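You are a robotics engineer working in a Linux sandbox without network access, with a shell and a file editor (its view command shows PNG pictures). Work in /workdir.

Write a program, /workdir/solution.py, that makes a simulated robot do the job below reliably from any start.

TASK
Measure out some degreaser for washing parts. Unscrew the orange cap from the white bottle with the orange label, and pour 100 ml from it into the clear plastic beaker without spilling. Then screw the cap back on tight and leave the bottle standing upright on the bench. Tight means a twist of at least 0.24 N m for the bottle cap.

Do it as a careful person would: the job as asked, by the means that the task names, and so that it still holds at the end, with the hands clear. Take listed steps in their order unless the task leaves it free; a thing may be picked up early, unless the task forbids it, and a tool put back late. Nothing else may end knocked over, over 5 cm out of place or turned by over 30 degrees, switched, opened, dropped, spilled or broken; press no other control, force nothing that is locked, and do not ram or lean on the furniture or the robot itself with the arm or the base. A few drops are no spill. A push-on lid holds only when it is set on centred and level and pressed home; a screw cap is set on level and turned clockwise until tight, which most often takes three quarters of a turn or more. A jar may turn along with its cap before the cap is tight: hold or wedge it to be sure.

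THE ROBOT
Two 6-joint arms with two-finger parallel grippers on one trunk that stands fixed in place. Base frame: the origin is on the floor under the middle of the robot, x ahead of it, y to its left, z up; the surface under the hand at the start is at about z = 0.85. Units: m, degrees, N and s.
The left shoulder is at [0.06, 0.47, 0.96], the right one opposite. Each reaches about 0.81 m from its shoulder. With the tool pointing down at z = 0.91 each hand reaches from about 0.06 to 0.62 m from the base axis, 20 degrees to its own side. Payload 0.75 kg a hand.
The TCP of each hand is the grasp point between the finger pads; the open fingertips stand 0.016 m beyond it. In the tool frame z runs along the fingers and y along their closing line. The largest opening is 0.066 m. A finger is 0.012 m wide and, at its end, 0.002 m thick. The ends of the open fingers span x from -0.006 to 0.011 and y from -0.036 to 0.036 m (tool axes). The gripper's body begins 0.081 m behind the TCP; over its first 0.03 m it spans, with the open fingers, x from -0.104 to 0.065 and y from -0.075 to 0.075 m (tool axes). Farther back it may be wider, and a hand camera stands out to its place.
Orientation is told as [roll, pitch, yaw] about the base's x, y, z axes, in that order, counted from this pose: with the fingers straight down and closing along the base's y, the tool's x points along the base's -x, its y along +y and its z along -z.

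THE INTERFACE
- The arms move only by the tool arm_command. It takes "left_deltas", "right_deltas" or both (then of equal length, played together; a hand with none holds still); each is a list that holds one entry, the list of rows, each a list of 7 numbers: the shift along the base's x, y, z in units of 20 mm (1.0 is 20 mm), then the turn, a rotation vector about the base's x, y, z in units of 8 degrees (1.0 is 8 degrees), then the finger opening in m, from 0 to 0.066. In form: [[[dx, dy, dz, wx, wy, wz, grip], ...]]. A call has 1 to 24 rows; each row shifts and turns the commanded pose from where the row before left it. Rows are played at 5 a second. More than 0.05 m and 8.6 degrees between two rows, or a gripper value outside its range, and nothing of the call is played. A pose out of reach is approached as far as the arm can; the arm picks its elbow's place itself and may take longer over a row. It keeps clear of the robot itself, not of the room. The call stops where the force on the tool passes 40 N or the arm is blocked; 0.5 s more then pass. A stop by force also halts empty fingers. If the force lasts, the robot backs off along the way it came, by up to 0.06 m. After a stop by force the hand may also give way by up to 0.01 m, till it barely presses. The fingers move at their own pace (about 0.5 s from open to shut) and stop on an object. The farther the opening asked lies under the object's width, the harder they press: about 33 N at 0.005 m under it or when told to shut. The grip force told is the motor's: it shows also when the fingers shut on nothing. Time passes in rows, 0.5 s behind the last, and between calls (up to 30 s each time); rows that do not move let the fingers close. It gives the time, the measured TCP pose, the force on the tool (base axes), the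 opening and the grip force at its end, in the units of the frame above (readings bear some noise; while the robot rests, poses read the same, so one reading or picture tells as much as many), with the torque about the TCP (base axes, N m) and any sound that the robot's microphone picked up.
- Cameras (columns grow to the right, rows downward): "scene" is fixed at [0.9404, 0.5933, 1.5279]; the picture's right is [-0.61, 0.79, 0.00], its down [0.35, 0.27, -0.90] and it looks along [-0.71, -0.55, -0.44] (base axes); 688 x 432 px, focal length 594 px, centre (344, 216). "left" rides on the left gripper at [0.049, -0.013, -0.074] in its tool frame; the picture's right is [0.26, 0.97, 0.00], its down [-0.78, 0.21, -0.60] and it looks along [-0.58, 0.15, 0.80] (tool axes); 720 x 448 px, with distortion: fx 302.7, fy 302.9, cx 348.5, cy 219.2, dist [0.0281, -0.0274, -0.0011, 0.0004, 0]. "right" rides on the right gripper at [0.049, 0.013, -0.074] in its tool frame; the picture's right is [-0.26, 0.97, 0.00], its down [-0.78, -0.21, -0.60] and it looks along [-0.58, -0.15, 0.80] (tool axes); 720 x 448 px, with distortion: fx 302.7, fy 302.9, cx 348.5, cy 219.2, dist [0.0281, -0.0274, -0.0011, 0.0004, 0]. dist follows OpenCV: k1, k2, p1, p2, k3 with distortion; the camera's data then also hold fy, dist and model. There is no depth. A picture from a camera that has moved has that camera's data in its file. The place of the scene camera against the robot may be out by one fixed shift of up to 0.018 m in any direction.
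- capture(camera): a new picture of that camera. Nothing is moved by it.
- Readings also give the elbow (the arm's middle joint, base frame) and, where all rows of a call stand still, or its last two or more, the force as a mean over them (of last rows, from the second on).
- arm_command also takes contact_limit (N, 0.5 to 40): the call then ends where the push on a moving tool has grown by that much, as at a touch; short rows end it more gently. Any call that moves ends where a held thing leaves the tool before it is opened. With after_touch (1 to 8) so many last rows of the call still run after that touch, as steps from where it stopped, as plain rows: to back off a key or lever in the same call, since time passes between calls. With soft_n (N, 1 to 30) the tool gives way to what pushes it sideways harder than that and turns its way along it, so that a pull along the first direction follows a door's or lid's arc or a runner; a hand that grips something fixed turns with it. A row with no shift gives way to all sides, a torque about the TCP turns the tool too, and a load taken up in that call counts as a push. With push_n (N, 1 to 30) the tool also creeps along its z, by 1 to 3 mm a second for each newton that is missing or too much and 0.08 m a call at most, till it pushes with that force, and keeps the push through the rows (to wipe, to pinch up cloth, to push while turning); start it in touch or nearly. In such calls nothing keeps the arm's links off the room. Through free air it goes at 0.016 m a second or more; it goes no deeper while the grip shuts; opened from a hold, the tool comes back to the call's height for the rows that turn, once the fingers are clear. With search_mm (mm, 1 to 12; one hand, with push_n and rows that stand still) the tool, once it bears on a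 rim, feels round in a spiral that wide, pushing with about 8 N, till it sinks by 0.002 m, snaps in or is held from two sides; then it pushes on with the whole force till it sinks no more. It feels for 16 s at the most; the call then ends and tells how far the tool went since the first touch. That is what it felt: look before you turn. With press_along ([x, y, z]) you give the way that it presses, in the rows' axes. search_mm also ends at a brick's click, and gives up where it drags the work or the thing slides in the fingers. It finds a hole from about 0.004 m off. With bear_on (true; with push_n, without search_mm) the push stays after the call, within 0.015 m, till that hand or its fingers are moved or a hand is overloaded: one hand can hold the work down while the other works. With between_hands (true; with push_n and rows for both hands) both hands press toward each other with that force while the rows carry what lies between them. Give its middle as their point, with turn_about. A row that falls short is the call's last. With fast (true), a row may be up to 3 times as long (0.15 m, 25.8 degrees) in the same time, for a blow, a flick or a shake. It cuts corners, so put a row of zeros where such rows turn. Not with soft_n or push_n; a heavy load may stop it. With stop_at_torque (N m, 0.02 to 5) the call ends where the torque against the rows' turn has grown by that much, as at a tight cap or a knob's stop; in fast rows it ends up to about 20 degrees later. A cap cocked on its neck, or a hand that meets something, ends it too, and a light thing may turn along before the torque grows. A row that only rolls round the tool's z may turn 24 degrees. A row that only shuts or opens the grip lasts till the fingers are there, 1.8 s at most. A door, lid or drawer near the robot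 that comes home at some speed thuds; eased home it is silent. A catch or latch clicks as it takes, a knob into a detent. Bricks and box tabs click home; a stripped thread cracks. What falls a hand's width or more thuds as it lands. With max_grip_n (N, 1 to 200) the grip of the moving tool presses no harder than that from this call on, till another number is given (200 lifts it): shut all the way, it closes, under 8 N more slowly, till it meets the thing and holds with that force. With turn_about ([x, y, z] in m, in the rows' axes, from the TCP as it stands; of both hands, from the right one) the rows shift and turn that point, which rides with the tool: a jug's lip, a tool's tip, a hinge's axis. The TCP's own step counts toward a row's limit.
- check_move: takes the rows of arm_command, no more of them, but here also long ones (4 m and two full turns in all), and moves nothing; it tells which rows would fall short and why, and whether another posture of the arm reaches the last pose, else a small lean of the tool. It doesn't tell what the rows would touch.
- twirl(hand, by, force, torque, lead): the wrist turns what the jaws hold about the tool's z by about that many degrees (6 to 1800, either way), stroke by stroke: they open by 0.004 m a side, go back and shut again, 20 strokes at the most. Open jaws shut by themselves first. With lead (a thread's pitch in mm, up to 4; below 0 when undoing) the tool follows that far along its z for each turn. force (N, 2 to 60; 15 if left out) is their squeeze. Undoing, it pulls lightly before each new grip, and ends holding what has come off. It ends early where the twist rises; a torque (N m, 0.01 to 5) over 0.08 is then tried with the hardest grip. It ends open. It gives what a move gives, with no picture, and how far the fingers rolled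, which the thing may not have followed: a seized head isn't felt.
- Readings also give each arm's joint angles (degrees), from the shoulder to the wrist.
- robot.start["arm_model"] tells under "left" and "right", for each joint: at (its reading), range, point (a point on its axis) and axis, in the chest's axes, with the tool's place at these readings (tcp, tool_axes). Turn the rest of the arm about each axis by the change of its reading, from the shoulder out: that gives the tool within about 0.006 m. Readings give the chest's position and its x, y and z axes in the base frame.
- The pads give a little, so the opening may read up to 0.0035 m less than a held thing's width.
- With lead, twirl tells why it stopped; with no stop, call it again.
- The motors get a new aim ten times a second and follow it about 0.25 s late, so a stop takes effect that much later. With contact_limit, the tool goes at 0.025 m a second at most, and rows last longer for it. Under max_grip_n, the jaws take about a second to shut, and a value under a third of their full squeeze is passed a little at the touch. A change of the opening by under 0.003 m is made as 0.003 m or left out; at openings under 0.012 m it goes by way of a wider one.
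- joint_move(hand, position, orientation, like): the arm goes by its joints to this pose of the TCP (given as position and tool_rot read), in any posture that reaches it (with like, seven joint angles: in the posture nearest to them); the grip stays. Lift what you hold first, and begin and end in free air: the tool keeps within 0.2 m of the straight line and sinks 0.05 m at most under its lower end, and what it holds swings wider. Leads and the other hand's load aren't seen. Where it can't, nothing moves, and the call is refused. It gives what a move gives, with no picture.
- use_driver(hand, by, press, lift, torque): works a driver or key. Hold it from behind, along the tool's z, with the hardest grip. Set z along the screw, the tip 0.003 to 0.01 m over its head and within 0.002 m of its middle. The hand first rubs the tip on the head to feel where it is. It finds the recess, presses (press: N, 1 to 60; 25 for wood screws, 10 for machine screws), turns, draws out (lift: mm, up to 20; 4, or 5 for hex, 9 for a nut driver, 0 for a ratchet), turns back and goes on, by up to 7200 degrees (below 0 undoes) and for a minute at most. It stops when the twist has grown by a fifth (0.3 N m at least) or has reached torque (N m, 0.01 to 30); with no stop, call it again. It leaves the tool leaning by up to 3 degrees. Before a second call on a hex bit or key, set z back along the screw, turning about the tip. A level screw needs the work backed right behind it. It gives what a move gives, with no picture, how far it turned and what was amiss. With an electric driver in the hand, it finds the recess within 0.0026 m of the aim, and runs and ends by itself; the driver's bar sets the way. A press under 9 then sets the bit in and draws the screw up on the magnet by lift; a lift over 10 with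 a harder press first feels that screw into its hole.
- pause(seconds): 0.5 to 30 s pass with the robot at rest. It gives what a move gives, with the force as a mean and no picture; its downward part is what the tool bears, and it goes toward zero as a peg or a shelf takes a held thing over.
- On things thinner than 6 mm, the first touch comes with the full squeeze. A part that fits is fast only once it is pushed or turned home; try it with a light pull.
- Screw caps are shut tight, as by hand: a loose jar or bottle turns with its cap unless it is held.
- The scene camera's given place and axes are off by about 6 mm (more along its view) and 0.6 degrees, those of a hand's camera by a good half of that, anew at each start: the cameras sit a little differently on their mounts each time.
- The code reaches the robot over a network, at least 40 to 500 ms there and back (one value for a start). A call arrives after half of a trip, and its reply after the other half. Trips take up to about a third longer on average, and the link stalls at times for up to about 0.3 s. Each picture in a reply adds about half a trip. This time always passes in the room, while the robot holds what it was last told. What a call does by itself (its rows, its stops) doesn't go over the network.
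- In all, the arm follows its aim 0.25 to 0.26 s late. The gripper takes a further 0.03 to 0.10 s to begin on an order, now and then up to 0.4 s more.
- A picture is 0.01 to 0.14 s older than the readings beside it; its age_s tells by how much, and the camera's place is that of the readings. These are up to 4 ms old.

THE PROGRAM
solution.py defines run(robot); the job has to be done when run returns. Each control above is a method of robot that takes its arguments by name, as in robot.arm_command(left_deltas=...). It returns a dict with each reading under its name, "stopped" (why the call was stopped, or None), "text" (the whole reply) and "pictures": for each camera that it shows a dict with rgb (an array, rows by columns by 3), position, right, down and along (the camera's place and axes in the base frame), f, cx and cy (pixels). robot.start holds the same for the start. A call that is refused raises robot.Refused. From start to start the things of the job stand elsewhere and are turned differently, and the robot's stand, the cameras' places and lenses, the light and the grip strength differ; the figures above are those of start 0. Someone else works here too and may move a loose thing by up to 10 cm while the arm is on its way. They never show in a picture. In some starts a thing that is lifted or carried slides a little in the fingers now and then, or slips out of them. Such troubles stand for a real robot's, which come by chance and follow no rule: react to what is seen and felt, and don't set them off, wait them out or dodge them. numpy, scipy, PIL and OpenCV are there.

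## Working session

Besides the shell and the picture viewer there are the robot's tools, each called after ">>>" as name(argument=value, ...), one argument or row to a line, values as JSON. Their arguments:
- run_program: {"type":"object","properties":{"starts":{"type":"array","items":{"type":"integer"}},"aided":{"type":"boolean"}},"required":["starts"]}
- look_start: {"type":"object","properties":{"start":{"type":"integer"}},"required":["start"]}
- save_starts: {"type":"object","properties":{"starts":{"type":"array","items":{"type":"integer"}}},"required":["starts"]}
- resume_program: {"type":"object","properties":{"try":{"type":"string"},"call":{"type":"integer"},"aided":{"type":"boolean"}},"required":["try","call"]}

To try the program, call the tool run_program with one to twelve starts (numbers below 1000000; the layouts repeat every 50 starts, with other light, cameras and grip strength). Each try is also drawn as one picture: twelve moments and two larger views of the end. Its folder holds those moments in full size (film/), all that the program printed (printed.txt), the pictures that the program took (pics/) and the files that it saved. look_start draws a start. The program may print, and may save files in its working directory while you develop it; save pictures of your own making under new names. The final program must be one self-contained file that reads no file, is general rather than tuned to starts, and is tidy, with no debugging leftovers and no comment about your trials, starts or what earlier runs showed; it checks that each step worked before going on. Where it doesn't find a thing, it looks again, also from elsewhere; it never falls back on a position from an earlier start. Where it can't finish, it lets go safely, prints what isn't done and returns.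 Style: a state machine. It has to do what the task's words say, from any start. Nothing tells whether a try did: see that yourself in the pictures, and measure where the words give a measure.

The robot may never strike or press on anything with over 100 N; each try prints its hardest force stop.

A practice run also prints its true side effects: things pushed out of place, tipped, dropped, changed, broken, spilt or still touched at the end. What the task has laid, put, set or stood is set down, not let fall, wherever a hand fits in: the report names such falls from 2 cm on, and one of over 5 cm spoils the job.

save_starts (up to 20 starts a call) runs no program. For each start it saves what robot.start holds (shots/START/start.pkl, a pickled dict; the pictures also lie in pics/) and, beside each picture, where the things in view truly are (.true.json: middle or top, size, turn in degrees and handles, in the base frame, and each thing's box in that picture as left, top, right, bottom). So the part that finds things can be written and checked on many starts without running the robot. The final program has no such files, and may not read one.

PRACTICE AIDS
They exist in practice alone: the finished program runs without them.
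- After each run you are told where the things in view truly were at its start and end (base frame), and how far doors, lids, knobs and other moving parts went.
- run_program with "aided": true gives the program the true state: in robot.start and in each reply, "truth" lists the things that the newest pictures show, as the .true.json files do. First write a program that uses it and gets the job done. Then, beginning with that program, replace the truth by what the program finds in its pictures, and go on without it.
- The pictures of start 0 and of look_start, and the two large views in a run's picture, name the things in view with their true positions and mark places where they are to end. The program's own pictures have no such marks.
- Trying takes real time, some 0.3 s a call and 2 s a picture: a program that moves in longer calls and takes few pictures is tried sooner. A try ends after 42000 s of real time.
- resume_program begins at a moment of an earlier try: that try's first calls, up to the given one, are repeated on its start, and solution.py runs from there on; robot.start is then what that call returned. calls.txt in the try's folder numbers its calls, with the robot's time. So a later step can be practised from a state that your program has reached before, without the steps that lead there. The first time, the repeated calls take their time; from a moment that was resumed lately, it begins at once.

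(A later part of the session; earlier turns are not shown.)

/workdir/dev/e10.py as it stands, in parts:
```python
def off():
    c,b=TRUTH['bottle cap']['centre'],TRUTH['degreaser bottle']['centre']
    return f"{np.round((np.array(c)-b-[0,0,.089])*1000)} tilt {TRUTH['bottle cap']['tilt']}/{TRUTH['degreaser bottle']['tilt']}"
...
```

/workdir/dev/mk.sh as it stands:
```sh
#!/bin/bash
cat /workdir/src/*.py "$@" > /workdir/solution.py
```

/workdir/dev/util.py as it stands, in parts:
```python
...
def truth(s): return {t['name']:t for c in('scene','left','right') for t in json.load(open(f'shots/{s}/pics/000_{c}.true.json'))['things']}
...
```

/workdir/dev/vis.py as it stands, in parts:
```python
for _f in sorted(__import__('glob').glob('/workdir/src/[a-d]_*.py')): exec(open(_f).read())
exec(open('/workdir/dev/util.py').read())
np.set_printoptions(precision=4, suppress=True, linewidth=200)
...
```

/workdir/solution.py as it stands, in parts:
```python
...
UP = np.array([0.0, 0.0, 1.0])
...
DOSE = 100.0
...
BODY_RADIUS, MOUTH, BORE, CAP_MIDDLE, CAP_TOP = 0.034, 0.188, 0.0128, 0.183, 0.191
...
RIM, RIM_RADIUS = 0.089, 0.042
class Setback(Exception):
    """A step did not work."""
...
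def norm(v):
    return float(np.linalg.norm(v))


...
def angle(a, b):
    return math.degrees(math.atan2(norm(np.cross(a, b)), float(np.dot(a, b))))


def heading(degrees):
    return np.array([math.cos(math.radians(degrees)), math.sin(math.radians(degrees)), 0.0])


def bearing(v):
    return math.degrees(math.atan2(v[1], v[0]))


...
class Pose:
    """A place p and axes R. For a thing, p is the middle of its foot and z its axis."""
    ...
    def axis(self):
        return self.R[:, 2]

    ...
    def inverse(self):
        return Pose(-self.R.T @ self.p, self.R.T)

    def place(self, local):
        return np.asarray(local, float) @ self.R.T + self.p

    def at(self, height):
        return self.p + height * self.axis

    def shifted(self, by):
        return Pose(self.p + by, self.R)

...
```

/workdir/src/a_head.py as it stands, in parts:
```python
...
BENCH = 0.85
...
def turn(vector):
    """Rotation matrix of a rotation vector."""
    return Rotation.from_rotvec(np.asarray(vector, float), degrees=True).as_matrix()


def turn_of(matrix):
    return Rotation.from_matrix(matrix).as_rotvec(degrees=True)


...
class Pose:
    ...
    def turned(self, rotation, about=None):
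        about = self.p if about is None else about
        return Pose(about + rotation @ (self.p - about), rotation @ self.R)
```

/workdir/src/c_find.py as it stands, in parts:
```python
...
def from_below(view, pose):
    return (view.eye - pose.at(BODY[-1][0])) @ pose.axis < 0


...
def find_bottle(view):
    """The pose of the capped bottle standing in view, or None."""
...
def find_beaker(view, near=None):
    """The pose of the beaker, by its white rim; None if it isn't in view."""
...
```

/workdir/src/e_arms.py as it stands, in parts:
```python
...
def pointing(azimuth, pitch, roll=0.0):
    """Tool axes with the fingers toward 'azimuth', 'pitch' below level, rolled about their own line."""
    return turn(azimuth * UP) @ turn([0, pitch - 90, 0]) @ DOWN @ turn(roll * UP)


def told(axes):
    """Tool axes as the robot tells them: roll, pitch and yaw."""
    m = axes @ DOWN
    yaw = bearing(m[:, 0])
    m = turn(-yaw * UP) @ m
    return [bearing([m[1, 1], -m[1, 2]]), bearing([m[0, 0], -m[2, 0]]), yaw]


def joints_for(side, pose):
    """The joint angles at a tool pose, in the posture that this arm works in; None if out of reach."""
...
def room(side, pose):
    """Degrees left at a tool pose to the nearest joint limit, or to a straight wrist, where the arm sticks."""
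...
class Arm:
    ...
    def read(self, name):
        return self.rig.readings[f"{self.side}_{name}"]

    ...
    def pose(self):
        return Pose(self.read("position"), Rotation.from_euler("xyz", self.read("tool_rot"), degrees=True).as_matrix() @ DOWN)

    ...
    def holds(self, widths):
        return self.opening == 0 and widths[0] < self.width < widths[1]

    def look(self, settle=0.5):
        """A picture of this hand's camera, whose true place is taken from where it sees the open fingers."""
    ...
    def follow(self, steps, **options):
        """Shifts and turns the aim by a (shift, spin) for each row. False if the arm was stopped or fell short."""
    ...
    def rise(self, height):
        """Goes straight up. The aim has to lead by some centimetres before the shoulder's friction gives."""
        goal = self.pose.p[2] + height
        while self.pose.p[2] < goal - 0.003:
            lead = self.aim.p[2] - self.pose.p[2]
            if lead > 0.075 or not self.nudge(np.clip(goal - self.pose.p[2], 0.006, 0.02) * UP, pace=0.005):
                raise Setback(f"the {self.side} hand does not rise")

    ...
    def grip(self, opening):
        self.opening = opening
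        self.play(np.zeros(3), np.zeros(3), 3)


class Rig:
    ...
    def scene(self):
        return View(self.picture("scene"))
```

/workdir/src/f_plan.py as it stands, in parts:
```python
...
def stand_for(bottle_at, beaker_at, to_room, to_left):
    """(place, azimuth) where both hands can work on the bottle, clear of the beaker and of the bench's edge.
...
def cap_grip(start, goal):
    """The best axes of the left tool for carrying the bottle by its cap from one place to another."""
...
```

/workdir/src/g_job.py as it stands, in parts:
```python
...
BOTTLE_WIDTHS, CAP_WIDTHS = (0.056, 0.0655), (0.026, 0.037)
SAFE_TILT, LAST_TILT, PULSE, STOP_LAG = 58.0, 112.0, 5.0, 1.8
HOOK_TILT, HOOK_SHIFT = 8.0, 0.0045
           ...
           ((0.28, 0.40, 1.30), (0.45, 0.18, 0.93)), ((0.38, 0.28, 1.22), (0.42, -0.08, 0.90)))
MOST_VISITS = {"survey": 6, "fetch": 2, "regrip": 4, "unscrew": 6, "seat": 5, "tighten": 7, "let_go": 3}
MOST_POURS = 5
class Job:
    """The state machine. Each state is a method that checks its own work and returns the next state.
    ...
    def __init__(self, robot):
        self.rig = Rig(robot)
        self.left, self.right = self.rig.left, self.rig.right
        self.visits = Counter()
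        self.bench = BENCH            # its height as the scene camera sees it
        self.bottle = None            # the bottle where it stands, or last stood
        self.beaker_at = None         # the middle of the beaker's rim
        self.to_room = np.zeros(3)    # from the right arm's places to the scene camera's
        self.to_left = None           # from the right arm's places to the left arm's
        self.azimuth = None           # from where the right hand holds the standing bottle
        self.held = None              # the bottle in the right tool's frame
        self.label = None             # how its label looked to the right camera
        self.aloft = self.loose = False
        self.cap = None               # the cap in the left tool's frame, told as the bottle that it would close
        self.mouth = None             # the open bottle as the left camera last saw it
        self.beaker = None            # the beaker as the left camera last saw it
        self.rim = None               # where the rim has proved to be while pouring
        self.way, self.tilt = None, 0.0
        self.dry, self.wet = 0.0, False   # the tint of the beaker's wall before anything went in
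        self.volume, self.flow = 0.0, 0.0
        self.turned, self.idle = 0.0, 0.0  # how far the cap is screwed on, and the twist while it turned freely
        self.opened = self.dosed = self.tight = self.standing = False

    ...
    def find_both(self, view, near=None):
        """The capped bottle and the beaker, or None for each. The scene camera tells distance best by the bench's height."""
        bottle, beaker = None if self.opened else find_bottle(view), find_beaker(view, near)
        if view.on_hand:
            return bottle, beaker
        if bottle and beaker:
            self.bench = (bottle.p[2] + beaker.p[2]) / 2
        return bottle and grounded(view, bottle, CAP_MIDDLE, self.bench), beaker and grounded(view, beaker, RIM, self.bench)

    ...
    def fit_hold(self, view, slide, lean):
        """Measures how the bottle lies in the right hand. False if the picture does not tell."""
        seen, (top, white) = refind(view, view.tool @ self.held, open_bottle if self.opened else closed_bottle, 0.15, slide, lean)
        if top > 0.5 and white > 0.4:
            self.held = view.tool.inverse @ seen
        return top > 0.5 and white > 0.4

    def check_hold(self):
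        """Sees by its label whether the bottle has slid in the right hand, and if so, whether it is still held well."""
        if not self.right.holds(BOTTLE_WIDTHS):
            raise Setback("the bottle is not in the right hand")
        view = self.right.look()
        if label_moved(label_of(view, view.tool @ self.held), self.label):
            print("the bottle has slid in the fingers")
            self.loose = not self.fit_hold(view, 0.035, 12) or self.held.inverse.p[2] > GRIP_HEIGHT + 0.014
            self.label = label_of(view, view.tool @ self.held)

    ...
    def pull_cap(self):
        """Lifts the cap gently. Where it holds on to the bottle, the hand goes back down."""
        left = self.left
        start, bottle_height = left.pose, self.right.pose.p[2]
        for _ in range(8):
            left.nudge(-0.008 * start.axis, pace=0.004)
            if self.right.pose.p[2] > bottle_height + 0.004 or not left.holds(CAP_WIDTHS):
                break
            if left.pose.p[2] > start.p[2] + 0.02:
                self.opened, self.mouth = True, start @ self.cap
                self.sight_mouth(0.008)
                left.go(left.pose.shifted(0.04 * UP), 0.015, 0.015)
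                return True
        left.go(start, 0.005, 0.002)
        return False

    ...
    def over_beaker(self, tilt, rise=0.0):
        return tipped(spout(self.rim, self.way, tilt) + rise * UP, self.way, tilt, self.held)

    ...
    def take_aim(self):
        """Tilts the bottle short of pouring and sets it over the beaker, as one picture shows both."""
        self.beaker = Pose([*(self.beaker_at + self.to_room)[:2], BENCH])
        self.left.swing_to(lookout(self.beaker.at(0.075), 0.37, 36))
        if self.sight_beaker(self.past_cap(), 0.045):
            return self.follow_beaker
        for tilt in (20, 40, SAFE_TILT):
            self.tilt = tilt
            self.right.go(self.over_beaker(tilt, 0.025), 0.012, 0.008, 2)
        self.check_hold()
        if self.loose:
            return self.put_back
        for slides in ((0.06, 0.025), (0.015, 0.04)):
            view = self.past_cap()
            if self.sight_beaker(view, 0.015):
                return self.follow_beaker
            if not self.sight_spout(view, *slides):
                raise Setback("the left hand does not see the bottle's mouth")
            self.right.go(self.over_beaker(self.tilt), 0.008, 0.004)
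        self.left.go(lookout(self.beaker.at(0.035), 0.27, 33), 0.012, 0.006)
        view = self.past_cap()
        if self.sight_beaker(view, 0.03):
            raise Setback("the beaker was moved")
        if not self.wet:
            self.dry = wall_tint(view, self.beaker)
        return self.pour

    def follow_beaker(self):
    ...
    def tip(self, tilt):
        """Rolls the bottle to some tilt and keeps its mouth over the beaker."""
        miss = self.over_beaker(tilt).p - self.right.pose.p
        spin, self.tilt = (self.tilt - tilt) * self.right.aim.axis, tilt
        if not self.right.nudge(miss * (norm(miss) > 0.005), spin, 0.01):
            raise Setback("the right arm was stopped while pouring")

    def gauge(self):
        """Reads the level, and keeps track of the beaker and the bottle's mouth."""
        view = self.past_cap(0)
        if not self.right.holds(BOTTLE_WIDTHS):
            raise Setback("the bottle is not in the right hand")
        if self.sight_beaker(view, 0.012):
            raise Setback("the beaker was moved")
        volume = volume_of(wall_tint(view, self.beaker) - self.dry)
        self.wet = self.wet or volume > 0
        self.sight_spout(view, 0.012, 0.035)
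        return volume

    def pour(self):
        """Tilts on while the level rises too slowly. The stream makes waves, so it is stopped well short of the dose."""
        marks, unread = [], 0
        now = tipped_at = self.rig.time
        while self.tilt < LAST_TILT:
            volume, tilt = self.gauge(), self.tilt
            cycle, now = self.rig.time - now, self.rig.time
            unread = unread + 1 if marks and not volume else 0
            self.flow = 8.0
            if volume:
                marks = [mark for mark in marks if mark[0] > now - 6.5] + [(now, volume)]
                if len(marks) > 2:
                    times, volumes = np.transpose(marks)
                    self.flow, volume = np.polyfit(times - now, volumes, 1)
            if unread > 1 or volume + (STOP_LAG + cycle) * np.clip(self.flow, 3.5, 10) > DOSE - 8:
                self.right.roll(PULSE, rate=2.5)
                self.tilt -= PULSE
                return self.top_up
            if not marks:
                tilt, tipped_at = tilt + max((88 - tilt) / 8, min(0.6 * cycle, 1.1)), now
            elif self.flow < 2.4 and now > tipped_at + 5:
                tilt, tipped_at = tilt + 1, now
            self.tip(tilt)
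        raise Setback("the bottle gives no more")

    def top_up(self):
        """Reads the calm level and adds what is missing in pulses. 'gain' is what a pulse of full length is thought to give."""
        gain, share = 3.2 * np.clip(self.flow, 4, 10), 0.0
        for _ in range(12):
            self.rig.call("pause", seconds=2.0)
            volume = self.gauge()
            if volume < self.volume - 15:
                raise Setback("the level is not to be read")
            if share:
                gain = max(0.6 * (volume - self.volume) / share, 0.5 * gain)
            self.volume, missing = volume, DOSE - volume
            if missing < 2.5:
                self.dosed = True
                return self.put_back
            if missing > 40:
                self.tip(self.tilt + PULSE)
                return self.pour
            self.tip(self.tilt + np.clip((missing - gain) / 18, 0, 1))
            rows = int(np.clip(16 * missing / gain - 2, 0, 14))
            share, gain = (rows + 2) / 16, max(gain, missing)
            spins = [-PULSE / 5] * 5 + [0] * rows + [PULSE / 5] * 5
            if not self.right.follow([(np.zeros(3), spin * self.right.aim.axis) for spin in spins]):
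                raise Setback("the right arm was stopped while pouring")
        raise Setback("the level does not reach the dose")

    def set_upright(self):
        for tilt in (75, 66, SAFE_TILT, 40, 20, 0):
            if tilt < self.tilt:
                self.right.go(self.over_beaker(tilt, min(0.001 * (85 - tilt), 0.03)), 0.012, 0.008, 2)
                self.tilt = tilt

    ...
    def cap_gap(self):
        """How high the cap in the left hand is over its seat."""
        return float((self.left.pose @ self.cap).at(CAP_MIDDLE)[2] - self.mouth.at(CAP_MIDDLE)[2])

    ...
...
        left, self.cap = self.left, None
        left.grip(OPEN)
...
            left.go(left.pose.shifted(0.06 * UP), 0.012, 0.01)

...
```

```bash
            self.tight = True
            return self.let_go
        if max(twists) < 0.1 and self.pull_cap():
            print("the cap has not taken its thread")
            return self.offer
        return self.retake

    # ------------------------------------------------------------ letting go

    def free_left(self):
        """Opens the left hand and takes it up from the bottle."""
        left, self.cap = self.left, None
        left.grip(OPEN)
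        if left.pose.p[2] < BENCH + CAP_TOP + 0.06:
            left.go(left.pose.shifted(0.06 * UP), 0.012, 0.01)

    def raise_right(self, height):
        """Opens the right hand and lets it slide up the bottle to some height over its foot."""
        self.held = None
        self.right.grip(OPEN)
        self.right.rise(self.bottle.p[2] + height - self.right.pose.p[2])

    def withdraw_right(self):
        right = self.right
        if norm((right.pose.p - self.bottle.p)[:2]) < 0.06:
            self.raise_right(0.163)
            right.go(right.pose.shifted(0.03 * UP - 0.1 * right.pose.axis), 0.015, 0.03, 1)

    def let_go(self):
        """The open right fingers still rub on the bottle, so the left hand holds it down while they slide off upward."""
        if self.held:
            self.raise_right(0.138)
        self.free_left()
        self.withdraw_right()
        seen = self.sight_cap(Pose(self.bottle.p + self.to_left))
        self.standing = angle(seen.axis, UP) < 15
        self.left.swing_to(PARK)
        return None

    # ------------------------------------------------------------ setbacks

    def take_stock(self):
        """Stops any flow, sees what each hand still holds and goes on with what is left to do."""
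        left, right = self.left, self.right
        if self.held and not right.holds(BOTTLE_WIDTHS):
            print("the bottle has slipped from the right hand")
            self.bottle = Pose([*right.pose.p[:2], self.bottle.p[2]])
            self.held, self.aloft, self.tilt = None, False, 0.0
        if self.tilt > 70:
            right.roll(10, rate=4)
            self.tilt -= 10
        self.set_upright()
        if self.tight:
            return self.let_go
        if self.opened and not left.holds(CAP_WIDTHS):
            print("the cap has slipped from the left hand")
            return self.give_up
        if not self.opened:
            if self.held is None and left.holds(CAP_WIDTHS):
                left.land()
            self.free_left()
        if self.held:
            return self.put_back
        if self.bottle:
            self.withdraw_right()
        return self.straddle if self.opened else self.survey

    def lay_cap(self):
        left, azimuth = self.left, bearing(CAP_REST - SHOULDER["left"])
        left.go(left.pose.shifted(0.05 * UP), 0.012, 0.015)
        left.swing_to(Pose(CAP_REST + 0.2 * UP, pointing(azimuth, 88)))
        left.go(Pose(CAP_REST + 0.06 * UP, pointing(azimuth, 88)), 0.015, 0.008)
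        left.land()

    def give_up(self):
        """Sets down what the hands hold and takes them away."""
        with suppress(Setback):
            if self.aloft:
                self.put_back()
                self.move_over_stand()
                self.right.land()
                self.aloft = False
        with suppress(Setback):
            if self.opened and self.left.holds(CAP_WIDTHS):
                self.lay_cap()
        with suppress(Setback):
            self.free_left()
            self.left.swing_to(PARK)
        with suppress(Setback):
            if self.bottle and not self.aloft:
                self.withdraw_right()

    def report(self):
        checks = ((self.dosed, f"the dose is not poured (about {self.volume:.0f} ml are in the beaker)"),
                  (self.volume < 1.1 * DOSE, f"too much was poured (about {self.volume:.0f} ml)"),
                  (self.tight, "the cap is not screwed back on tight"),
                  (self.standing, "the bottle was not seen standing free"))
        faults = [text for good, text in checks if not good]
        print("Not done: " + "; ".join(faults) if faults else f"Done: about {self.volume:.0f} ml poured, cap tight, bottle standing")


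def run(robot):
    Job(robot).run()
E
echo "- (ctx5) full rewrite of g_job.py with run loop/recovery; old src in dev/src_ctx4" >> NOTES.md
```

```text
(no output)
```

```bash
cd /workdir; python - <<'E'
def sub(f,a,b,n=1):
    s=open(f).read(); assert s.count(a)>=1,(f,a); open(f,'w').write(s.replace(a,b,n))
f='src/g_job.py'
sub(f,'None if self.opened else find_bottle(view), find_beaker(view, near)','None if self.opened or self.aloft else find_bottle(view), find_beaker(view, near)')
sub(f,'''        self.free_left()
        return self.survey
''','''        self.free_left()
        left.go(left.pose.shifted(-0.06 * axes[:, 2]), 0.015, 0.02, 1)
        return self.survey
''')
sub(f,'''        left.go(start, 0.005, 0.002)
        return False''','''        if left.holds(CAP_WIDTHS):
            left.go(start, 0.005, 0.002)
        return False''')
sub(f,'''            self.loose = not self.fit_hold(view, 0.035, 12) or self.held.inverse.p[2] > GRIP_HEIGHT + 0.014
''','''            firm = self.fit_hold(view, 0.035, 12) and self.held.inverse.p[2] < GRIP_HEIGHT + 0.014
            self.loose = not firm and self.visits["regrip"] < 3
''')
sub(f,'"regrip": 4, ','')
sub(f,'58.0, 112.0','58.0, 106.0')
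E
cat > dev/hook.py <<'E'


# ======== dev hook
import pickle, time, builtins
_log=open('log.txt','w')
def say(*a): builtins.print(*a,file=_log,flush=True)
def print(*a): say('PRINT',*a); builtins.print(JOB.rig.n,*a)
np.set_printoptions(precision=4, suppress=True, linewidth=220)
TRUTH={}; PICS=[0]; HEARD=set()
_call=Rig.call
def call(self,name,**a):
    try: r=_call(self,name,**a)
    except Setback as e: say('  !! refused',e); raise
    self.n=getattr(self,'n',0)+1
    if 'truth' in r: TRUTH.update({t['name']:t for t in r['truth']})
    if r.get('stopped') or 'out of reach' in r['text']: say(f'  [{self.n}] !!',name,[l for l in r['text'].split('\n') if 'stop' in l or 'reach' in l])
    for l in r['text'].split('\n'):
        if any(w in l for w in('sound','heard','microph')): say(f'  [{self.n}] ~~',l)
    return r
Rig.call=call
def tr():
    return ' '.join(f"{n[-3:]}={TRUTH[n]['centre']}/{TRUTH[n]['tilt']}/{TRUTH[n]['yaw']:.0f}" for n in ('degreaser bottle','bottle cap','wash beaker') if n in TRUTH)
def st(arm): return f"{arm.side} p={arm.pose.p} aim-p={np.round((arm.aim.p-arm.pose.p)*1000)} w={arm.width} q={arm.read('joint angles')}"
def log(job,*a): say(f"[{getattr(job.rig,'n',0)} t={job.rig.readings['time_s']}]",*a)
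def lit(v):
    if isinstance(v,Pose): return f'Pose({v.p.tolist()},{v.R.tolist()})'
    if isinstance(v,np.ndarray): return f'np.array({np.round(v.astype(float),3).tolist() if v.size>100 else v.tolist()})'.replace('nan','np.nan')
    if isinstance(v,(np.floating,np.bool_,np.integer)): return repr(v.item())
    if isinstance(v,(list,tuple)): return '['+','.join(map(lit,v))+']'
    if isinstance(v,Counter): return f'Counter({dict(v)})'
    if isinstance(v,dict): return '{'+','.join(f'{k!r}:{lit(x)}' for k,x in v.items())+'}'
    return repr(v) if isinstance(v,(int,float,str,bool)) else 'None'
def save(job,tag):
    d={'job':{k:v for k,v in vars(job).items() if k not in('rig','left','right')},'n':job.rig.n,'tag':tag}
    for a in(job.left,job.right): d[a.side]={k:v for k,v in vars(a).items() if k!='rig'}
    d['readings']={k:v for k,v in job.rig.readings.items() if k.startswith(('left_','right_','time_s'))}
    open(f'state_{job.rig.n}.txt','w').write(lit(d))
    say(f'== {job.rig.n} t={job.rig.readings["time_s"]} {tag}')
def wrap(name,after=None,state=False):
    f=getattr(Job,name)
    def g(self,*a,**k):
        if state: save(self,name)
        try: r=f(self,*a,**k)
        except Setback as e:
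            if state: log(self,'SETBACK',e,st(self.left),st(self.right),tr())
            raise
        if after: log(self,name,after(self,r))
        return r
    g.__name__=name; setattr(Job,name,g)
RESUME=None
def job_for(robot):
    global JOB
    if RESUME: robot.start={**RESUME['readings'],**robot.start}
    j=JOB=Job(robot); j.rig.n=0
    if 'truth' in robot.start: TRUTH.update({t['name']:t for t in robot.start['truth']})
    if RESUME:
        vars(j).update(RESUME['job']); vars(j.left).update(RESUME['left']); vars(j.right).update(RESUME['right']); j.rig.n=RESUME['n']
        first=getattr(j,RESUME['tag']); real=j.survey
        def survey(): del j.survey; return first
        j.survey=survey
    return j
for _n in 'survey approach fetch straddle grasp regrip bring centre unscrew carry take_aim follow_beaker pour top_up put_back offer seat retake tighten let_go take_stock give_up'.split(): wrap(_n,None,True)
wrap('survey',lambda j,r:f'{j.bottle.p} {j.beaker_at} {tr()}')
wrap('hover',lambda j,r:f'err={r*1000:.1f} cap={j.bottle.at(CAP_MIDDLE)} ax={j.bottle.axis[:2]} {tr()}')
wrap('check_beaker',lambda j,r:f'{j.beaker_at} to_room={j.to_room} bench={j.bench:.4f}')
wrap('check_hold',lambda j,r:f'held={j.held.at(GRIP_HEIGHT)*1000} ax={j.held.axis[1:]} ratio={RATIO[-1]:.2f} loose={j.loose} {st(j.right)} {tr()}')
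wrap('fit_hold',lambda j,r:f'{r} held={j.held.at(GRIP_HEIGHT)*1000} ax={j.held.axis[1:]}')
wrap('sight_cap',lambda j,r:f'in tool {j.left.pose.inverse.place(r.at(CAP_TOP))*1000} {(j.left.pose.R.T@r.axis)[:2]} cam={j.left.camera_known:.2f} {st(j.left)}')
wrap('take_cap',lambda j,r:f'{st(j.left)} gf={j.left.read("grip_force")} {tr()}')
wrap('sight_mouth',lambda j,r:f'cap {j.cap.at(CAP_TOP)*1000} {j.cap.axis[:2]} mouth in cap {(j.left.pose@j.cap).inverse.place(j.mouth.at(MOUTH))*1000} {((j.left.pose@j.cap).R.T@j.mouth.axis)[:2]} {tr()}')
wrap('gauge',lambda j,r:f'tilt {j.tilt:.1f}/{angle((j.right.pose@j.held).axis,UP):.1f} V={r:.1f} edge={EDGE[-1]:.4f} off={np.round(1000*(j.right.pose.p-j.over_beaker(j.tilt).p))} rim={j.rim} w={j.right.width}')
wrap('lift',lambda j,r:st(j.right))
wrap('hook',lambda j,r:f'gap={j.cap_gap()*1000:.1f} {st(j.left)}')
wrap('pull_cap',lambda j,r:f'{r} {st(j.left)}')
wrap('set_down',lambda j,r:f'{j.bottle.p} {j.bottle.axis} {tr()}')
wrap('tighten',lambda j,r:f'turned={j.turned:.0f} idle={j.idle:.2f} {np.round(TW[-20:],2)} w={j.left.width} {tr()}')
wrap('take_aim',lambda j,r:f'way={j.way:.0f} rim={j.rim} dry={np.round(np.nanmedian(j.dry,1)[::14],2) if np.ndim(j.dry) else 0} {tr()}')
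RATIO=[0];EDGE=[0];TW=[]
_lm=label_moved
def label_moved(label,before):
    m=before[6:-6,8:-8]; RATIO.append(cv2.matchTemplate(label,m,cv2.TM_SQDIFF).min()/m.size/(m.var()+.0012)); return _lm(label,before)
_vo=volume_of
def volume_of(tint):
    v=_vo(tint); t=tint[:,np.isfinite(tint).all(0)]
    EDGE.append((-gaussian_filter1d(np.median(t,1),4,order=1,mode="nearest")*(LEVELS>POOL_FLOOR+.003)).max())
    np.save(f'tint_{JOB.rig.n}.npy',tint.astype(np.float16)); return v
_roll=Arm.roll
def roll(self,d,*a,**k):
    r=_roll(self,d,*a,**k)
    if self.side=='left' and d==1.5: TW.append(self.twist)
    return r
Arm.roll=roll
_land=Arm.land
def land(self):
    a=st(self); _land(self); say('   land from',a[:60],'to',st(self)[:60])
Arm.land=land
def run(robot): job_for(robot).run()
E
python - <<'E'
import json
exec(open('/workdir/dev/util.py').read())
import os; os.chdir('/workdir')
T={s:truth(s)['degreaser bottle']['centre'][:2] for s in range(30)}
open('dev/which.py','w').write(f'''
PLACES={T}
def which(): return min(PLACES,key=lambda s:norm(np.subtract(PLACES[s],TRUTH['degreaser bottle']['centre'][:2])))
def dump(j):
    R=j.right; rim=j.rim.copy(); straight=bearing(rim-SHOULDER['right'])
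    def g(az,h,pitch=55): return Pose(rim+(h-RIM)*UP+.042*heading(az-90),pointing(az,pitch))
    az=max(straight+np.arange(-60,61,5),key=lambda a:min(room('right',g(a,h,p)) for h,p in((.08,55),(.16,55),(.25,0))))
    def jm(p): j.rig.call('joint_move',hand='right',position=p.p.tolist(),orientation=told(p.R)); R.aim=p
    R.go(R.pose.shifted(.08*UP),.02,.02); jm(g(az,.20)); R.go(g(az,.125),.01,.004); R.look(); j.rig.scene()
    R.land(); R.grip(0); j.rig.scene(); log(j,'dump grip',st(R),tr())
    R.rise(.12); jm(g(az,.27,0)); d=175 if R.wrist>0 else -175
    R.roll(d,rate=8); j.rig.call('pause',seconds=6); j.rig.scene(); log(j,'dumped',st(R),tr())
''')
E
cat > dev/e11.py <<'E'
def run(robot):
    global DOSE
    j=job_for(robot); s=which(); say('start',s)
    if s in(3,10,11,12,16,19): DOSE=90.
    if s in(13,28):
        cw=j.choose_way
        def once(): cw(); del j.choose_way; return False
        j.choose_way=once
    if s in(17,12,10):
        ch=j.check_hold; when={17:lambda:j.aloft,12:lambda:j.opened,10:lambda:j.dosed}[s]
        def forced():
            ch()
            if when() and not j.visits['regrip']: j.loose=True
        j.check_hold=forced
    j.run()
    if DOSE<100 and j.dosed:
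        try: dump(j)
        except Setback as e: builtins.print('dump failed',e)
E
dev/mk.sh dev/hook.py dev/which.py dev/e11.py; python -m pyflakes solution.py 2>&1 | head; python - <<'E'
import ast; ast.parse(open('/workdir/solution.py').read())
E
cat > /tmp/c1.py <<'E'
import glob
for f in sorted(glob.glob('/workdir/src/[a-g]_*.py')): exec(open(f).read())
exec(open('/workdir/dev/util.py').read())
for s in (5,13,28,0,8):
    t=truth(s); b=np.array(t['degreaser bottle']['centre']); k=np.array(t['wash beaker']['centre']); b[2]=.85
    p,az=stand_for(b,k,np.zeros(3),np.zeros(3)); A=cap_grip(b,p); print(s,b,p,round(az),round(bearing(A[:,2])),round(90-angle(A[:,2],-UP)),[round(room('left',Pose(q+(CAP_TOP+r)*UP-bk*A[:,2],A))) for q,r,bk in((b,.04,.07),(b,0,0),(p,0,0),(p,.06,.06))])
E
python /tmp/c1.py
```

```text
python3.13: No module named pyflakes
5 [0.38  0.169 0.85 ] [0.38  0.169 0.85 ] 27 -43 85 [18, 41, 41, 15]
13 [0.549 0.072 0.85 ] [0.385 0.152 0.85 ] 54 -39 50 [33, 37, 31, 51]
28 [0.495 0.157 0.85 ] [0.385 0.152 0.85 ] 54 -36 70 [23, 44, 60, 38]
0 [ 0.462 -0.044  0.85 ] [0.385 0.152 0.85 ] 54 -52 45 [36, 35, 25, 44]
8 [ 0.487 -0.032  0.85 ] [0.385 0.152 0.85 ] 54 -35 40 [40, 36, 19, 38]
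```

```bash
cd /workdir; cat > dev/mock.py <<'E'
"""crude kinematic mock: python dev/mock.py  (tests state logic only)"""
import glob,sys,random
SRC=open(sys.argv[1]).read() if len(sys.argv)>1 else ''.join(open(f).read() for f in sorted(glob.glob('/workdir/src/*.py')))
exec(SRC)
exec(open('/workdir/dev/util.py').read())
class Robot:
    class Refused(Exception): pass
    def __init__(s,b,k,faults,fill=85.,seed=0):
        s.rng=random.Random(seed); s.f=faults; s.t=0; s.n=0
        s.aim={'left':Pose([.3,.47,1.16],DOWN),'right':Pose([.28,-.215,1.15],DOWN)}; s.pose=dict(s.aim); s.w={'left':.066,'right':.066}; s.open=dict(s.w)
        s.b=Pose([*b[:2],BENCH]); s.k=Pose([*k[:2],BENCH]); s.inR=s.inL=None; s.on=True; s.thread=270.; s.cap=s.b; s.V=0; s.onset=fill; s.tw=0; s.q6=0; s.up=True
        s.start=s.read()
    def read(s,stopped=None):
        r={'time_s':s.t,'stopped':stopped,'text':''}
        for h,p in s.pose.items():
            q=joints_for(h,p); q=np.zeros(7) if q is None else q
            if h=='right' and s.up: q[5]=100
            r.update({h+'_position':p.p.tolist(),h+'_tool_rot':told(p.R),h+'_gripper_width':s.w[h],h+'_grip_force':0 if s.open[h] else 33,h+'_joint angles':q.tolist(),h+'_ft_torque':(-s.tw*p.axis).tolist(),h+'_ft_force':[0,0,0]})
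        return r
    def tick(s,dt):
        s.t+=dt; over=angle(s.b.axis,UP)-s.onset-s.V/17
        if over>0 and not s.on: s.V+=min(dt*.5*(17*over)**1.5/56,17*over)
    def step(s,h,aim):
        old=s.pose[h]; s.aim[h]=aim; p=aim.shifted(-.015*UP if (s.inR if h=='right' else 0) else 0)
        if h=='right' and s.inR:
            p=p.shifted(max(BENCH-(p@s.inR).p[2],0)*UP) if angle((p@s.inR).axis,UP)<20 else p; s.b=p@s.inR
        if h=='left' and s.inL:
            d=turn_of(p.R@old.R.T)@p.axis; c=p@s.inL
            if not s.on and norm((c.at(.18)-s.b.at(.18))[:2])<.006 and c.p[2]<s.b.p[2]+.004: s.on,s.thread=True,0
            if s.on and not s.inR: p=p.shifted(max(BENCH-c.p[2],0)*UP); s.b=p@s.inL
            elif s.on:
                s.thread=max(s.thread+d,0); s.tw=.05+min(max(s.thread-262,0)*.02,.55)*(d>=0); s.thread=min(s.thread,290)
                if s.thread<30 and c.p[2]>s.b.p[2]+.01: s.on=False
                else: p=p.shifted((s.b.p[2]-c.p[2])*UP) if s.thread>=30 or c.p[2]<s.b.p[2] else p
            else: p=p.shifted(max(BENCH-c.at(.175)[2],0)*UP)
            s.cap=p@s.inL
        if s.on and not(s.inL): s.cap=s.b
        s.pose[h]=p
    def fault(s,name): return s.rng.random()<s.f.get(name,0)
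    def arm_command(s,left_deltas=None,right_deltas=None,stop_at_torque=None):
        h,rows=('left',left_deltas[0]) if left_deltas else('right',right_deltas[0]); assert 1<=len(rows)<=24; tw=s.tw
        if s.fault('stop'): s.aim[h]=s.pose[h]; return s.read('force')
        for r in rows:
            r=np.array(r); spin=r[3:6]*8; pure=norm(np.cross(spin,s.aim[h].axis))<.5
            assert norm(r[:3])*.02<=.0501 and norm(spin)<=(24 if pure else 8.6),r
            s.step(h,s.aim[h].turned(turn(spin)).shifted(r[:3]*.02)); s.tick(.2)
            if r[6]!=s.open[h]:
                s.open[h]=s.w[h]=r[6]; p=s.pose[h]
                if h=='right':
                    s.inR=None
                    if not r[6] and norm(p.p-s.b.at(.1))<.025: s.inR=p.inverse@s.b; s.w[h]=.063
                else:
                    s.inL=None; s.tw=0
                    if not r[6] and norm(p.p-s.cap.at(.188))<.012: s.inL=p.inverse@s.cap; s.w[h]=.032
            if stop_at_torque and s.tw>tw+stop_at_torque: s.aim[h]=s.pose[h]; return s.read('torque')
        if s.inR and s.b.p[2]>BENCH+.005 and angle(s.b.axis,UP)<10:
            if s.fault('slide'): s.inR=s.inR.shifted(-.012*s.inR.axis)
            if s.b.p[2]<BENCH+.04 and s.fault('drop'): s.inR=None; s.w['right']=0; s.b=Pose([*s.b.p[:2],BENCH]); s.cap=s.b if s.on else s.cap
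        if s.inL and not s.on and s.fault('capdrop'): s.inL=None; s.w['left']=0; s.cap=Pose([.4,.3,BENCH-.175])
        if s.fault('move') and not s.V: s.k=s.k.shifted(.06*heading(s.rng.uniform(-170,-10)))
        s.tick(.7); return s.read()
    def pause(s,seconds): s.tick(seconds+.2); return s.read()
    def joint_move(s,hand,position,orientation,like):
        if s.fault('refuse'): raise s.Refused('no way')
        s.step(hand,Pose(position,Rotation.from_euler('xyz',orientation,degrees=True).as_matrix()@DOWN)); s.tick(3); s.up=s.up and hand!='right'; return s.read()
    def capture(s,camera):
        s.tick(.8); r=s.read(); p=s.pose.get(camera); eye=[.94,.59,1.53] if p is None else p.place(CAMERA)
        A=np.eye(3) if p is None else (p.R@np.array([[.256,.9667,0],[-.7762,.2055,-.596],[-.5763,.1526,.803]]).T).T
        r['pictures']={camera:dict(rgb=np.zeros((448,720,3),np.uint8),position=np.array(eye),right=A[0],down=A[1],along=A[2],f=302.,cx=348,cy=219)}; return r
def blind(): return W.fault('blind')
def find_bottle(v): return W.b if W.on and not blind() else None
def find_beaker(v,near=None): return None if blind() else W.k
def track_beaker(v,g): return None if blind() else W.k
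def refind(v,g,model,pivot,slide=0,lean=0):
    if model is loose_cap: return W.cap,[.8]
    n=2 if model is closed_bottle or from_below(v,W.b) else 3
    return (W.k if model is beaker else W.b),[0 if blind() else .9]*n
def camera_error(v,t): return np.zeros(3),.9
def label_of(v,pose): return W.inR.p.copy() if W.inR else np.zeros(3)
def label_moved(a,b): return norm(a-b)>.006
def wall_tint(v,p): return 0.
def volume_of(t):
    v=W.V+W.rng.gauss(0,5 if angle(W.b.axis,UP)-W.onset-W.V/17>0 else 1); return v if W.V>25 and not blind() else 0.
out=[]
def print(*a): out.append(' '.join(map(str,a)))
import builtins
for name,f in (('none',{}),('slide',{'slide':.08}),('drop',{'drop':.05}),('capdrop',{'capdrop':.02}),('move',{'move':.01}),('blind',{'blind':.02}),('stop',{'stop':.01}),('refuse',{'refuse':.3}),('fetch',{})):
    res=[]
    for seed in range(int(sys.argv[2]) if len(sys.argv)>2 else 4):
        t=truth(seed+3); b=np.array(t['degreaser bottle']['centre']); b=b if name!='fetch' else np.array([.6,.14,0])
        W=Robot(b,t['wash beaker']['centre'],f,76+3*(seed%5),seed); out.clear(); run(W)
        res.append(f"V={W.V:.0f} th={W.thread*W.on:.0f} t={W.t:.0f} n={len(out)-1}"+('' if out[-1].startswith('Done') else ' FAIL '+' | '.join(x[:60] for x in out[-3:])))
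    builtins.print(name,*res,sep='; ')
E
time python dev/mock.py
```

```text
none; V=100 th=281 t=277 n=0; V=100 th=281 t=280 n=0; V=98 th=281 t=275 n=0; V=99 th=281 t=300 n=0
slide; V=99 th=281 t=298 n=3; V=97 th=281 t=278 n=3; V=98 th=281 t=273 n=1; V=100 th=281 t=298 n=1
drop; V=99 th=281 t=320 n=4; V=100 th=281 t=280 n=0; V=98 th=281 t=275 n=0; V=99 th=281 t=300 n=0
capdrop; V=100 th=281 t=277 n=0; V=100 th=281 t=280 n=0; V=98 th=281 t=275 n=0; V=99 th=281 t=300 n=0
move; V=100 th=281 t=277 n=0; V=98 th=281 t=367 n=1; V=98 th=281 t=275 n=0; V=99 th=281 t=300 n=0
blind; V=98 th=281 t=371 n=1; V=100 th=281 t=277 n=0; V=101 th=281 t=483 n=1; V=100 th=281 t=468 n=2
stop; V=76 th=281 t=727 n=5 FAIL top_up: the level does not reach the dose | take_aim: the right arm was stopped on its way | Not done: the dose is not poured (about 76 ml are in the bea; V=100 th=281 t=280 n=0; V=105 th=281 t=369 n=1; V=113 th=281 t=271 n=0 FAIL Not done: too much was poured (about 111 ml)
refuse; V=98 th=281 t=286 n=0; V=99 th=281 t=289 n=0; V=102 th=281 t=287 n=0; V=100 th=281 t=308 n=0
fetch; V=99 th=281 t=304 n=0; V=99 th=281 t=312 n=0; V=97 th=281 t=305 n=0; V=100 th=281 t=323 n=0
real	0m50.691s
user	0m50.602s
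sys	0m0.183s
```

```bash
cd /workdir; python - <<'E'
def sub(f,a,b,n=1):
    s=open(f).read(); assert s.count(a)>=1,(f,a); open(f,'w').write(s.replace(a,b,n))
f='src/g_job.py'
sub(f,'''        self.way, self.tilt = None, 0.0
''','''        self.way = None               # from where the right hand pours
        self.tilt = self.reached = 0.0  # the bottle's tilt now, and when it last poured
''')
sub(f,'''        if not self.wet:
            self.dry = wall_tint(view, self.beaker)
        return self.pour
''','''        if self.wet:
            return self.resume
        self.dry = wall_tint(view, self.beaker)
        return self.pour
''')
sub(f,'''    def gauge(self):''','''    def rock(self, spins):
        """Tilts the bottle by the wrist alone, by so many degrees in each row."""
        if not self.right.follow([(np.zeros(3), -spin * self.right.aim.axis) for spin in spins]):
            raise Setback("the right arm was stopped while pouring")
        self.tilt += sum(spins)

    def gauge(self):''')
sub(f,'''            volume, tilt = self.gauge(), self.tilt
''','''            volume = self.gauge()
            tilt = self.reached = self.tilt
''')
sub(f,'''                self.right.roll(PULSE, rate=2.5)
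                self.tilt -= PULSE
''','''                self.rock([-PULSE / 2] * 2)
''')
s=open(f).read()
a=s.index('    def top_up(self)'); b=s.index('    def set_upright')
s=s[:a]+'''    def resume(self):
        """Goes on with a pour that was broken off, from a little short of its tilt."""
        goal, self.flow = self.reached - PULSE - 1.5, 0.0
        while self.tilt < goal:
            self.tip(min(self.tilt + 4, goal))
            self.gauge()
        return self.top_up

    def top_up(self):
        """Reads the calm level and adds what is missing in pulses. 'gain' is what a pulse of full length is thought to give."""
        gain, share = 3.2 * np.clip(self.flow, 4, 10), 0.0
        for _ in range(14):
            self.rig.call("pause", seconds=2.0)
            volume = self.gauge()
            if volume < self.volume - 15:
                raise Setback("the level is not to be read")
            if share:
                gain = max(0.6 * (volume - self.volume) / share, 0.5 * gain)
            self.volume, missing = volume, DOSE - volume
            if missing < 2.5:
                self.dosed = True
                return self.put_back
            if missing > 40:
                self.tip(self.tilt + PULSE)
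                return self.pour
            self.tip(self.tilt + np.clip((missing - gain) / 18, 0.3 * (gain < missing), 1))
            rows = int(np.clip(16 * missing / gain - 2, 0, 14))
            share, gain, self.reached = (rows + 2) / 16, min(gain, 30), self.tilt + PULSE
            self.rock([PULSE / 5] * 5 + [0] * rows + [-PULSE / 5] * 5)
        raise Setback("the level does not reach the dose")

'''+s[b:]
s=s.replace("share, gain, self.reached = (rows + 2) / 16, min(gain, 30), self.tilt + PULSE","share, self.reached = (rows + 2) / 16, self.tilt + PULSE")
s=s.replace('''            right.roll(10, rate=4)
            self.tilt -= 10
''','''            self.rock([-4] * 3)
''')
open(f,'w').write(s)
E
sed -i 's/follow_beaker pour top_up/follow_beaker pour resume top_up/' dev/hook.py
python dev/mock.py <(cat src/*.py) 6 | cut -c1-420; dev/mk.sh dev/hook.py dev/which.py dev/e11.py
cd /tmp && rm -rf mk && mkdir mk && cd mk && python - <<'E'
import subprocess
s=open('/workdir/dev/mock.py').read()
s=s[:s.index('out=[]')].replace("exec(SRC)","SRC=open('/workdir/solution.py').read(); exec(SRC); import os")+'''
import os; T=None
os.chdir('/workdir'); TT={k:truth(k) for k in (10,12,13,17)}; os.chdir('/tmp/mk')
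def volume_of(t,_v=volume_of): return _v(t)
for k,t in TT.items():
    W=Robot(t['degreaser bottle']['centre'],t['wash beaker']['centre'],{}); W.start['truth']=[{**v,'tilt':0,'yaw':0} for v in t.values()]
    W.joint_move=lambda hand,position,orientation,like=None:Robot.joint_move(W,hand,position,orientation,like)
    run(W); builtins.print(k,W.V,W.thread)
'''
exec(s)
E
```

```text
none; V=100 th=281 t=276 n=0; V=104 th=281 t=280 n=0; V=99 th=281 t=267 n=0; V=99 th=281 t=291 n=0; V=96 th=281 t=284 n=0; V=101 th=281 t=277 n=0
slide; V=98 th=281 t=270 n=2; V=97 th=281 t=278 n=3; V=99 th=281 t=267 n=0; V=98 th=281 t=308 n=2; V=101 th=281 t=315 n=2; V=101 th=281 t=277 n=0
drop; V=102 th=281 t=320 n=4; V=104 th=281 t=280 n=0; V=99 th=281 t=267 n=0; V=99 th=281 t=291 n=0; V=98 th=281 t=320 n=2; V=98 th=281 t=305 n=2
capdrop; V=100 th=281 t=276 n=0; V=104 th=281 t=280 n=0; V=99 th=0 t=227 n=2 FAIL offer: the cap is not in the left hand | the cap has slipped from the left hand | Not done: the cap is not screwed back on tight; the bottle w; V=99 th=281 t=291 n=0; V=0 th=0 t=216 n=5 FAIL unscrew: the left hand missed the cap | unscrew: the left hand missed the cap | Not done: the dose is not poured (about 0 ml are in the beak; V=101
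move; V=100 th=281 t=276 n=0; V=99 th=281 t=367 n=1; V=99 th=281 t=267 n=0; V=99 th=281 t=291 n=0; V=100 th=281 t=300 n=1; V=101 th=281 t=279 n=0
blind; V=101 th=281 t=371 n=1; V=101 th=281 t=277 n=0; V=101 th=281 t=483 n=1; V=98 th=281 t=459 n=2; V=101 th=281 t=395 n=1; V=103 th=281 t=380 n=1
stop; V=104 th=281 t=528 n=4; V=101 th=281 t=280 n=0; V=97 th=281 t=349 n=1; V=104 th=281 t=401 n=1; V=102 th=281 t=387 n=1; V=100 th=281 t=403 n=2
refuse; V=102 th=281 t=285 n=0; V=102 th=281 t=289 n=0; V=97 th=281 t=268 n=0; V=98 th=281 t=307 n=0; V=98 th=281 t=292 n=0; V=101 th=281 t=285 n=0
fetch; V=102 th=281 t=304 n=0; V=100 th=281 t=302 n=0; V=97 th=281 t=305 n=0; V=98 th=281 t=314 n=0; V=98 th=281 t=321 n=0; V=103 th=281 t=306 n=0
247 Done: about 88 ml poured, cap tight, bottle standing
dump failed the right hand does not feel the bench
10 88.96797408149253 280.8572623998188
263 Done: about 90 ml poured, cap tight, bottle standing
dump failed the right hand does not feel the bench
12 89.5058328913722 280.8572623998192
241 Done: about 90 ml poured, cap tight, bottle standing
dump failed the right hand does not feel the bench
13 90.89135284890942 280.8572623998188
245 Done: about 90 ml poured, cap tight, bottle standing
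dump failed the right hand does not feel the bench
17 89.4579445718932 280.85726239981886
```

```bash
cd /workdir; sed -i 's/R.land(); R.grip(0)/R.go(g(az,.074),.005,.003,3); R.grip(0)/' dev/which.py; dev/mk.sh dev/hook.py dev/which.py dev/e11.py
```

```text
(no output)
```

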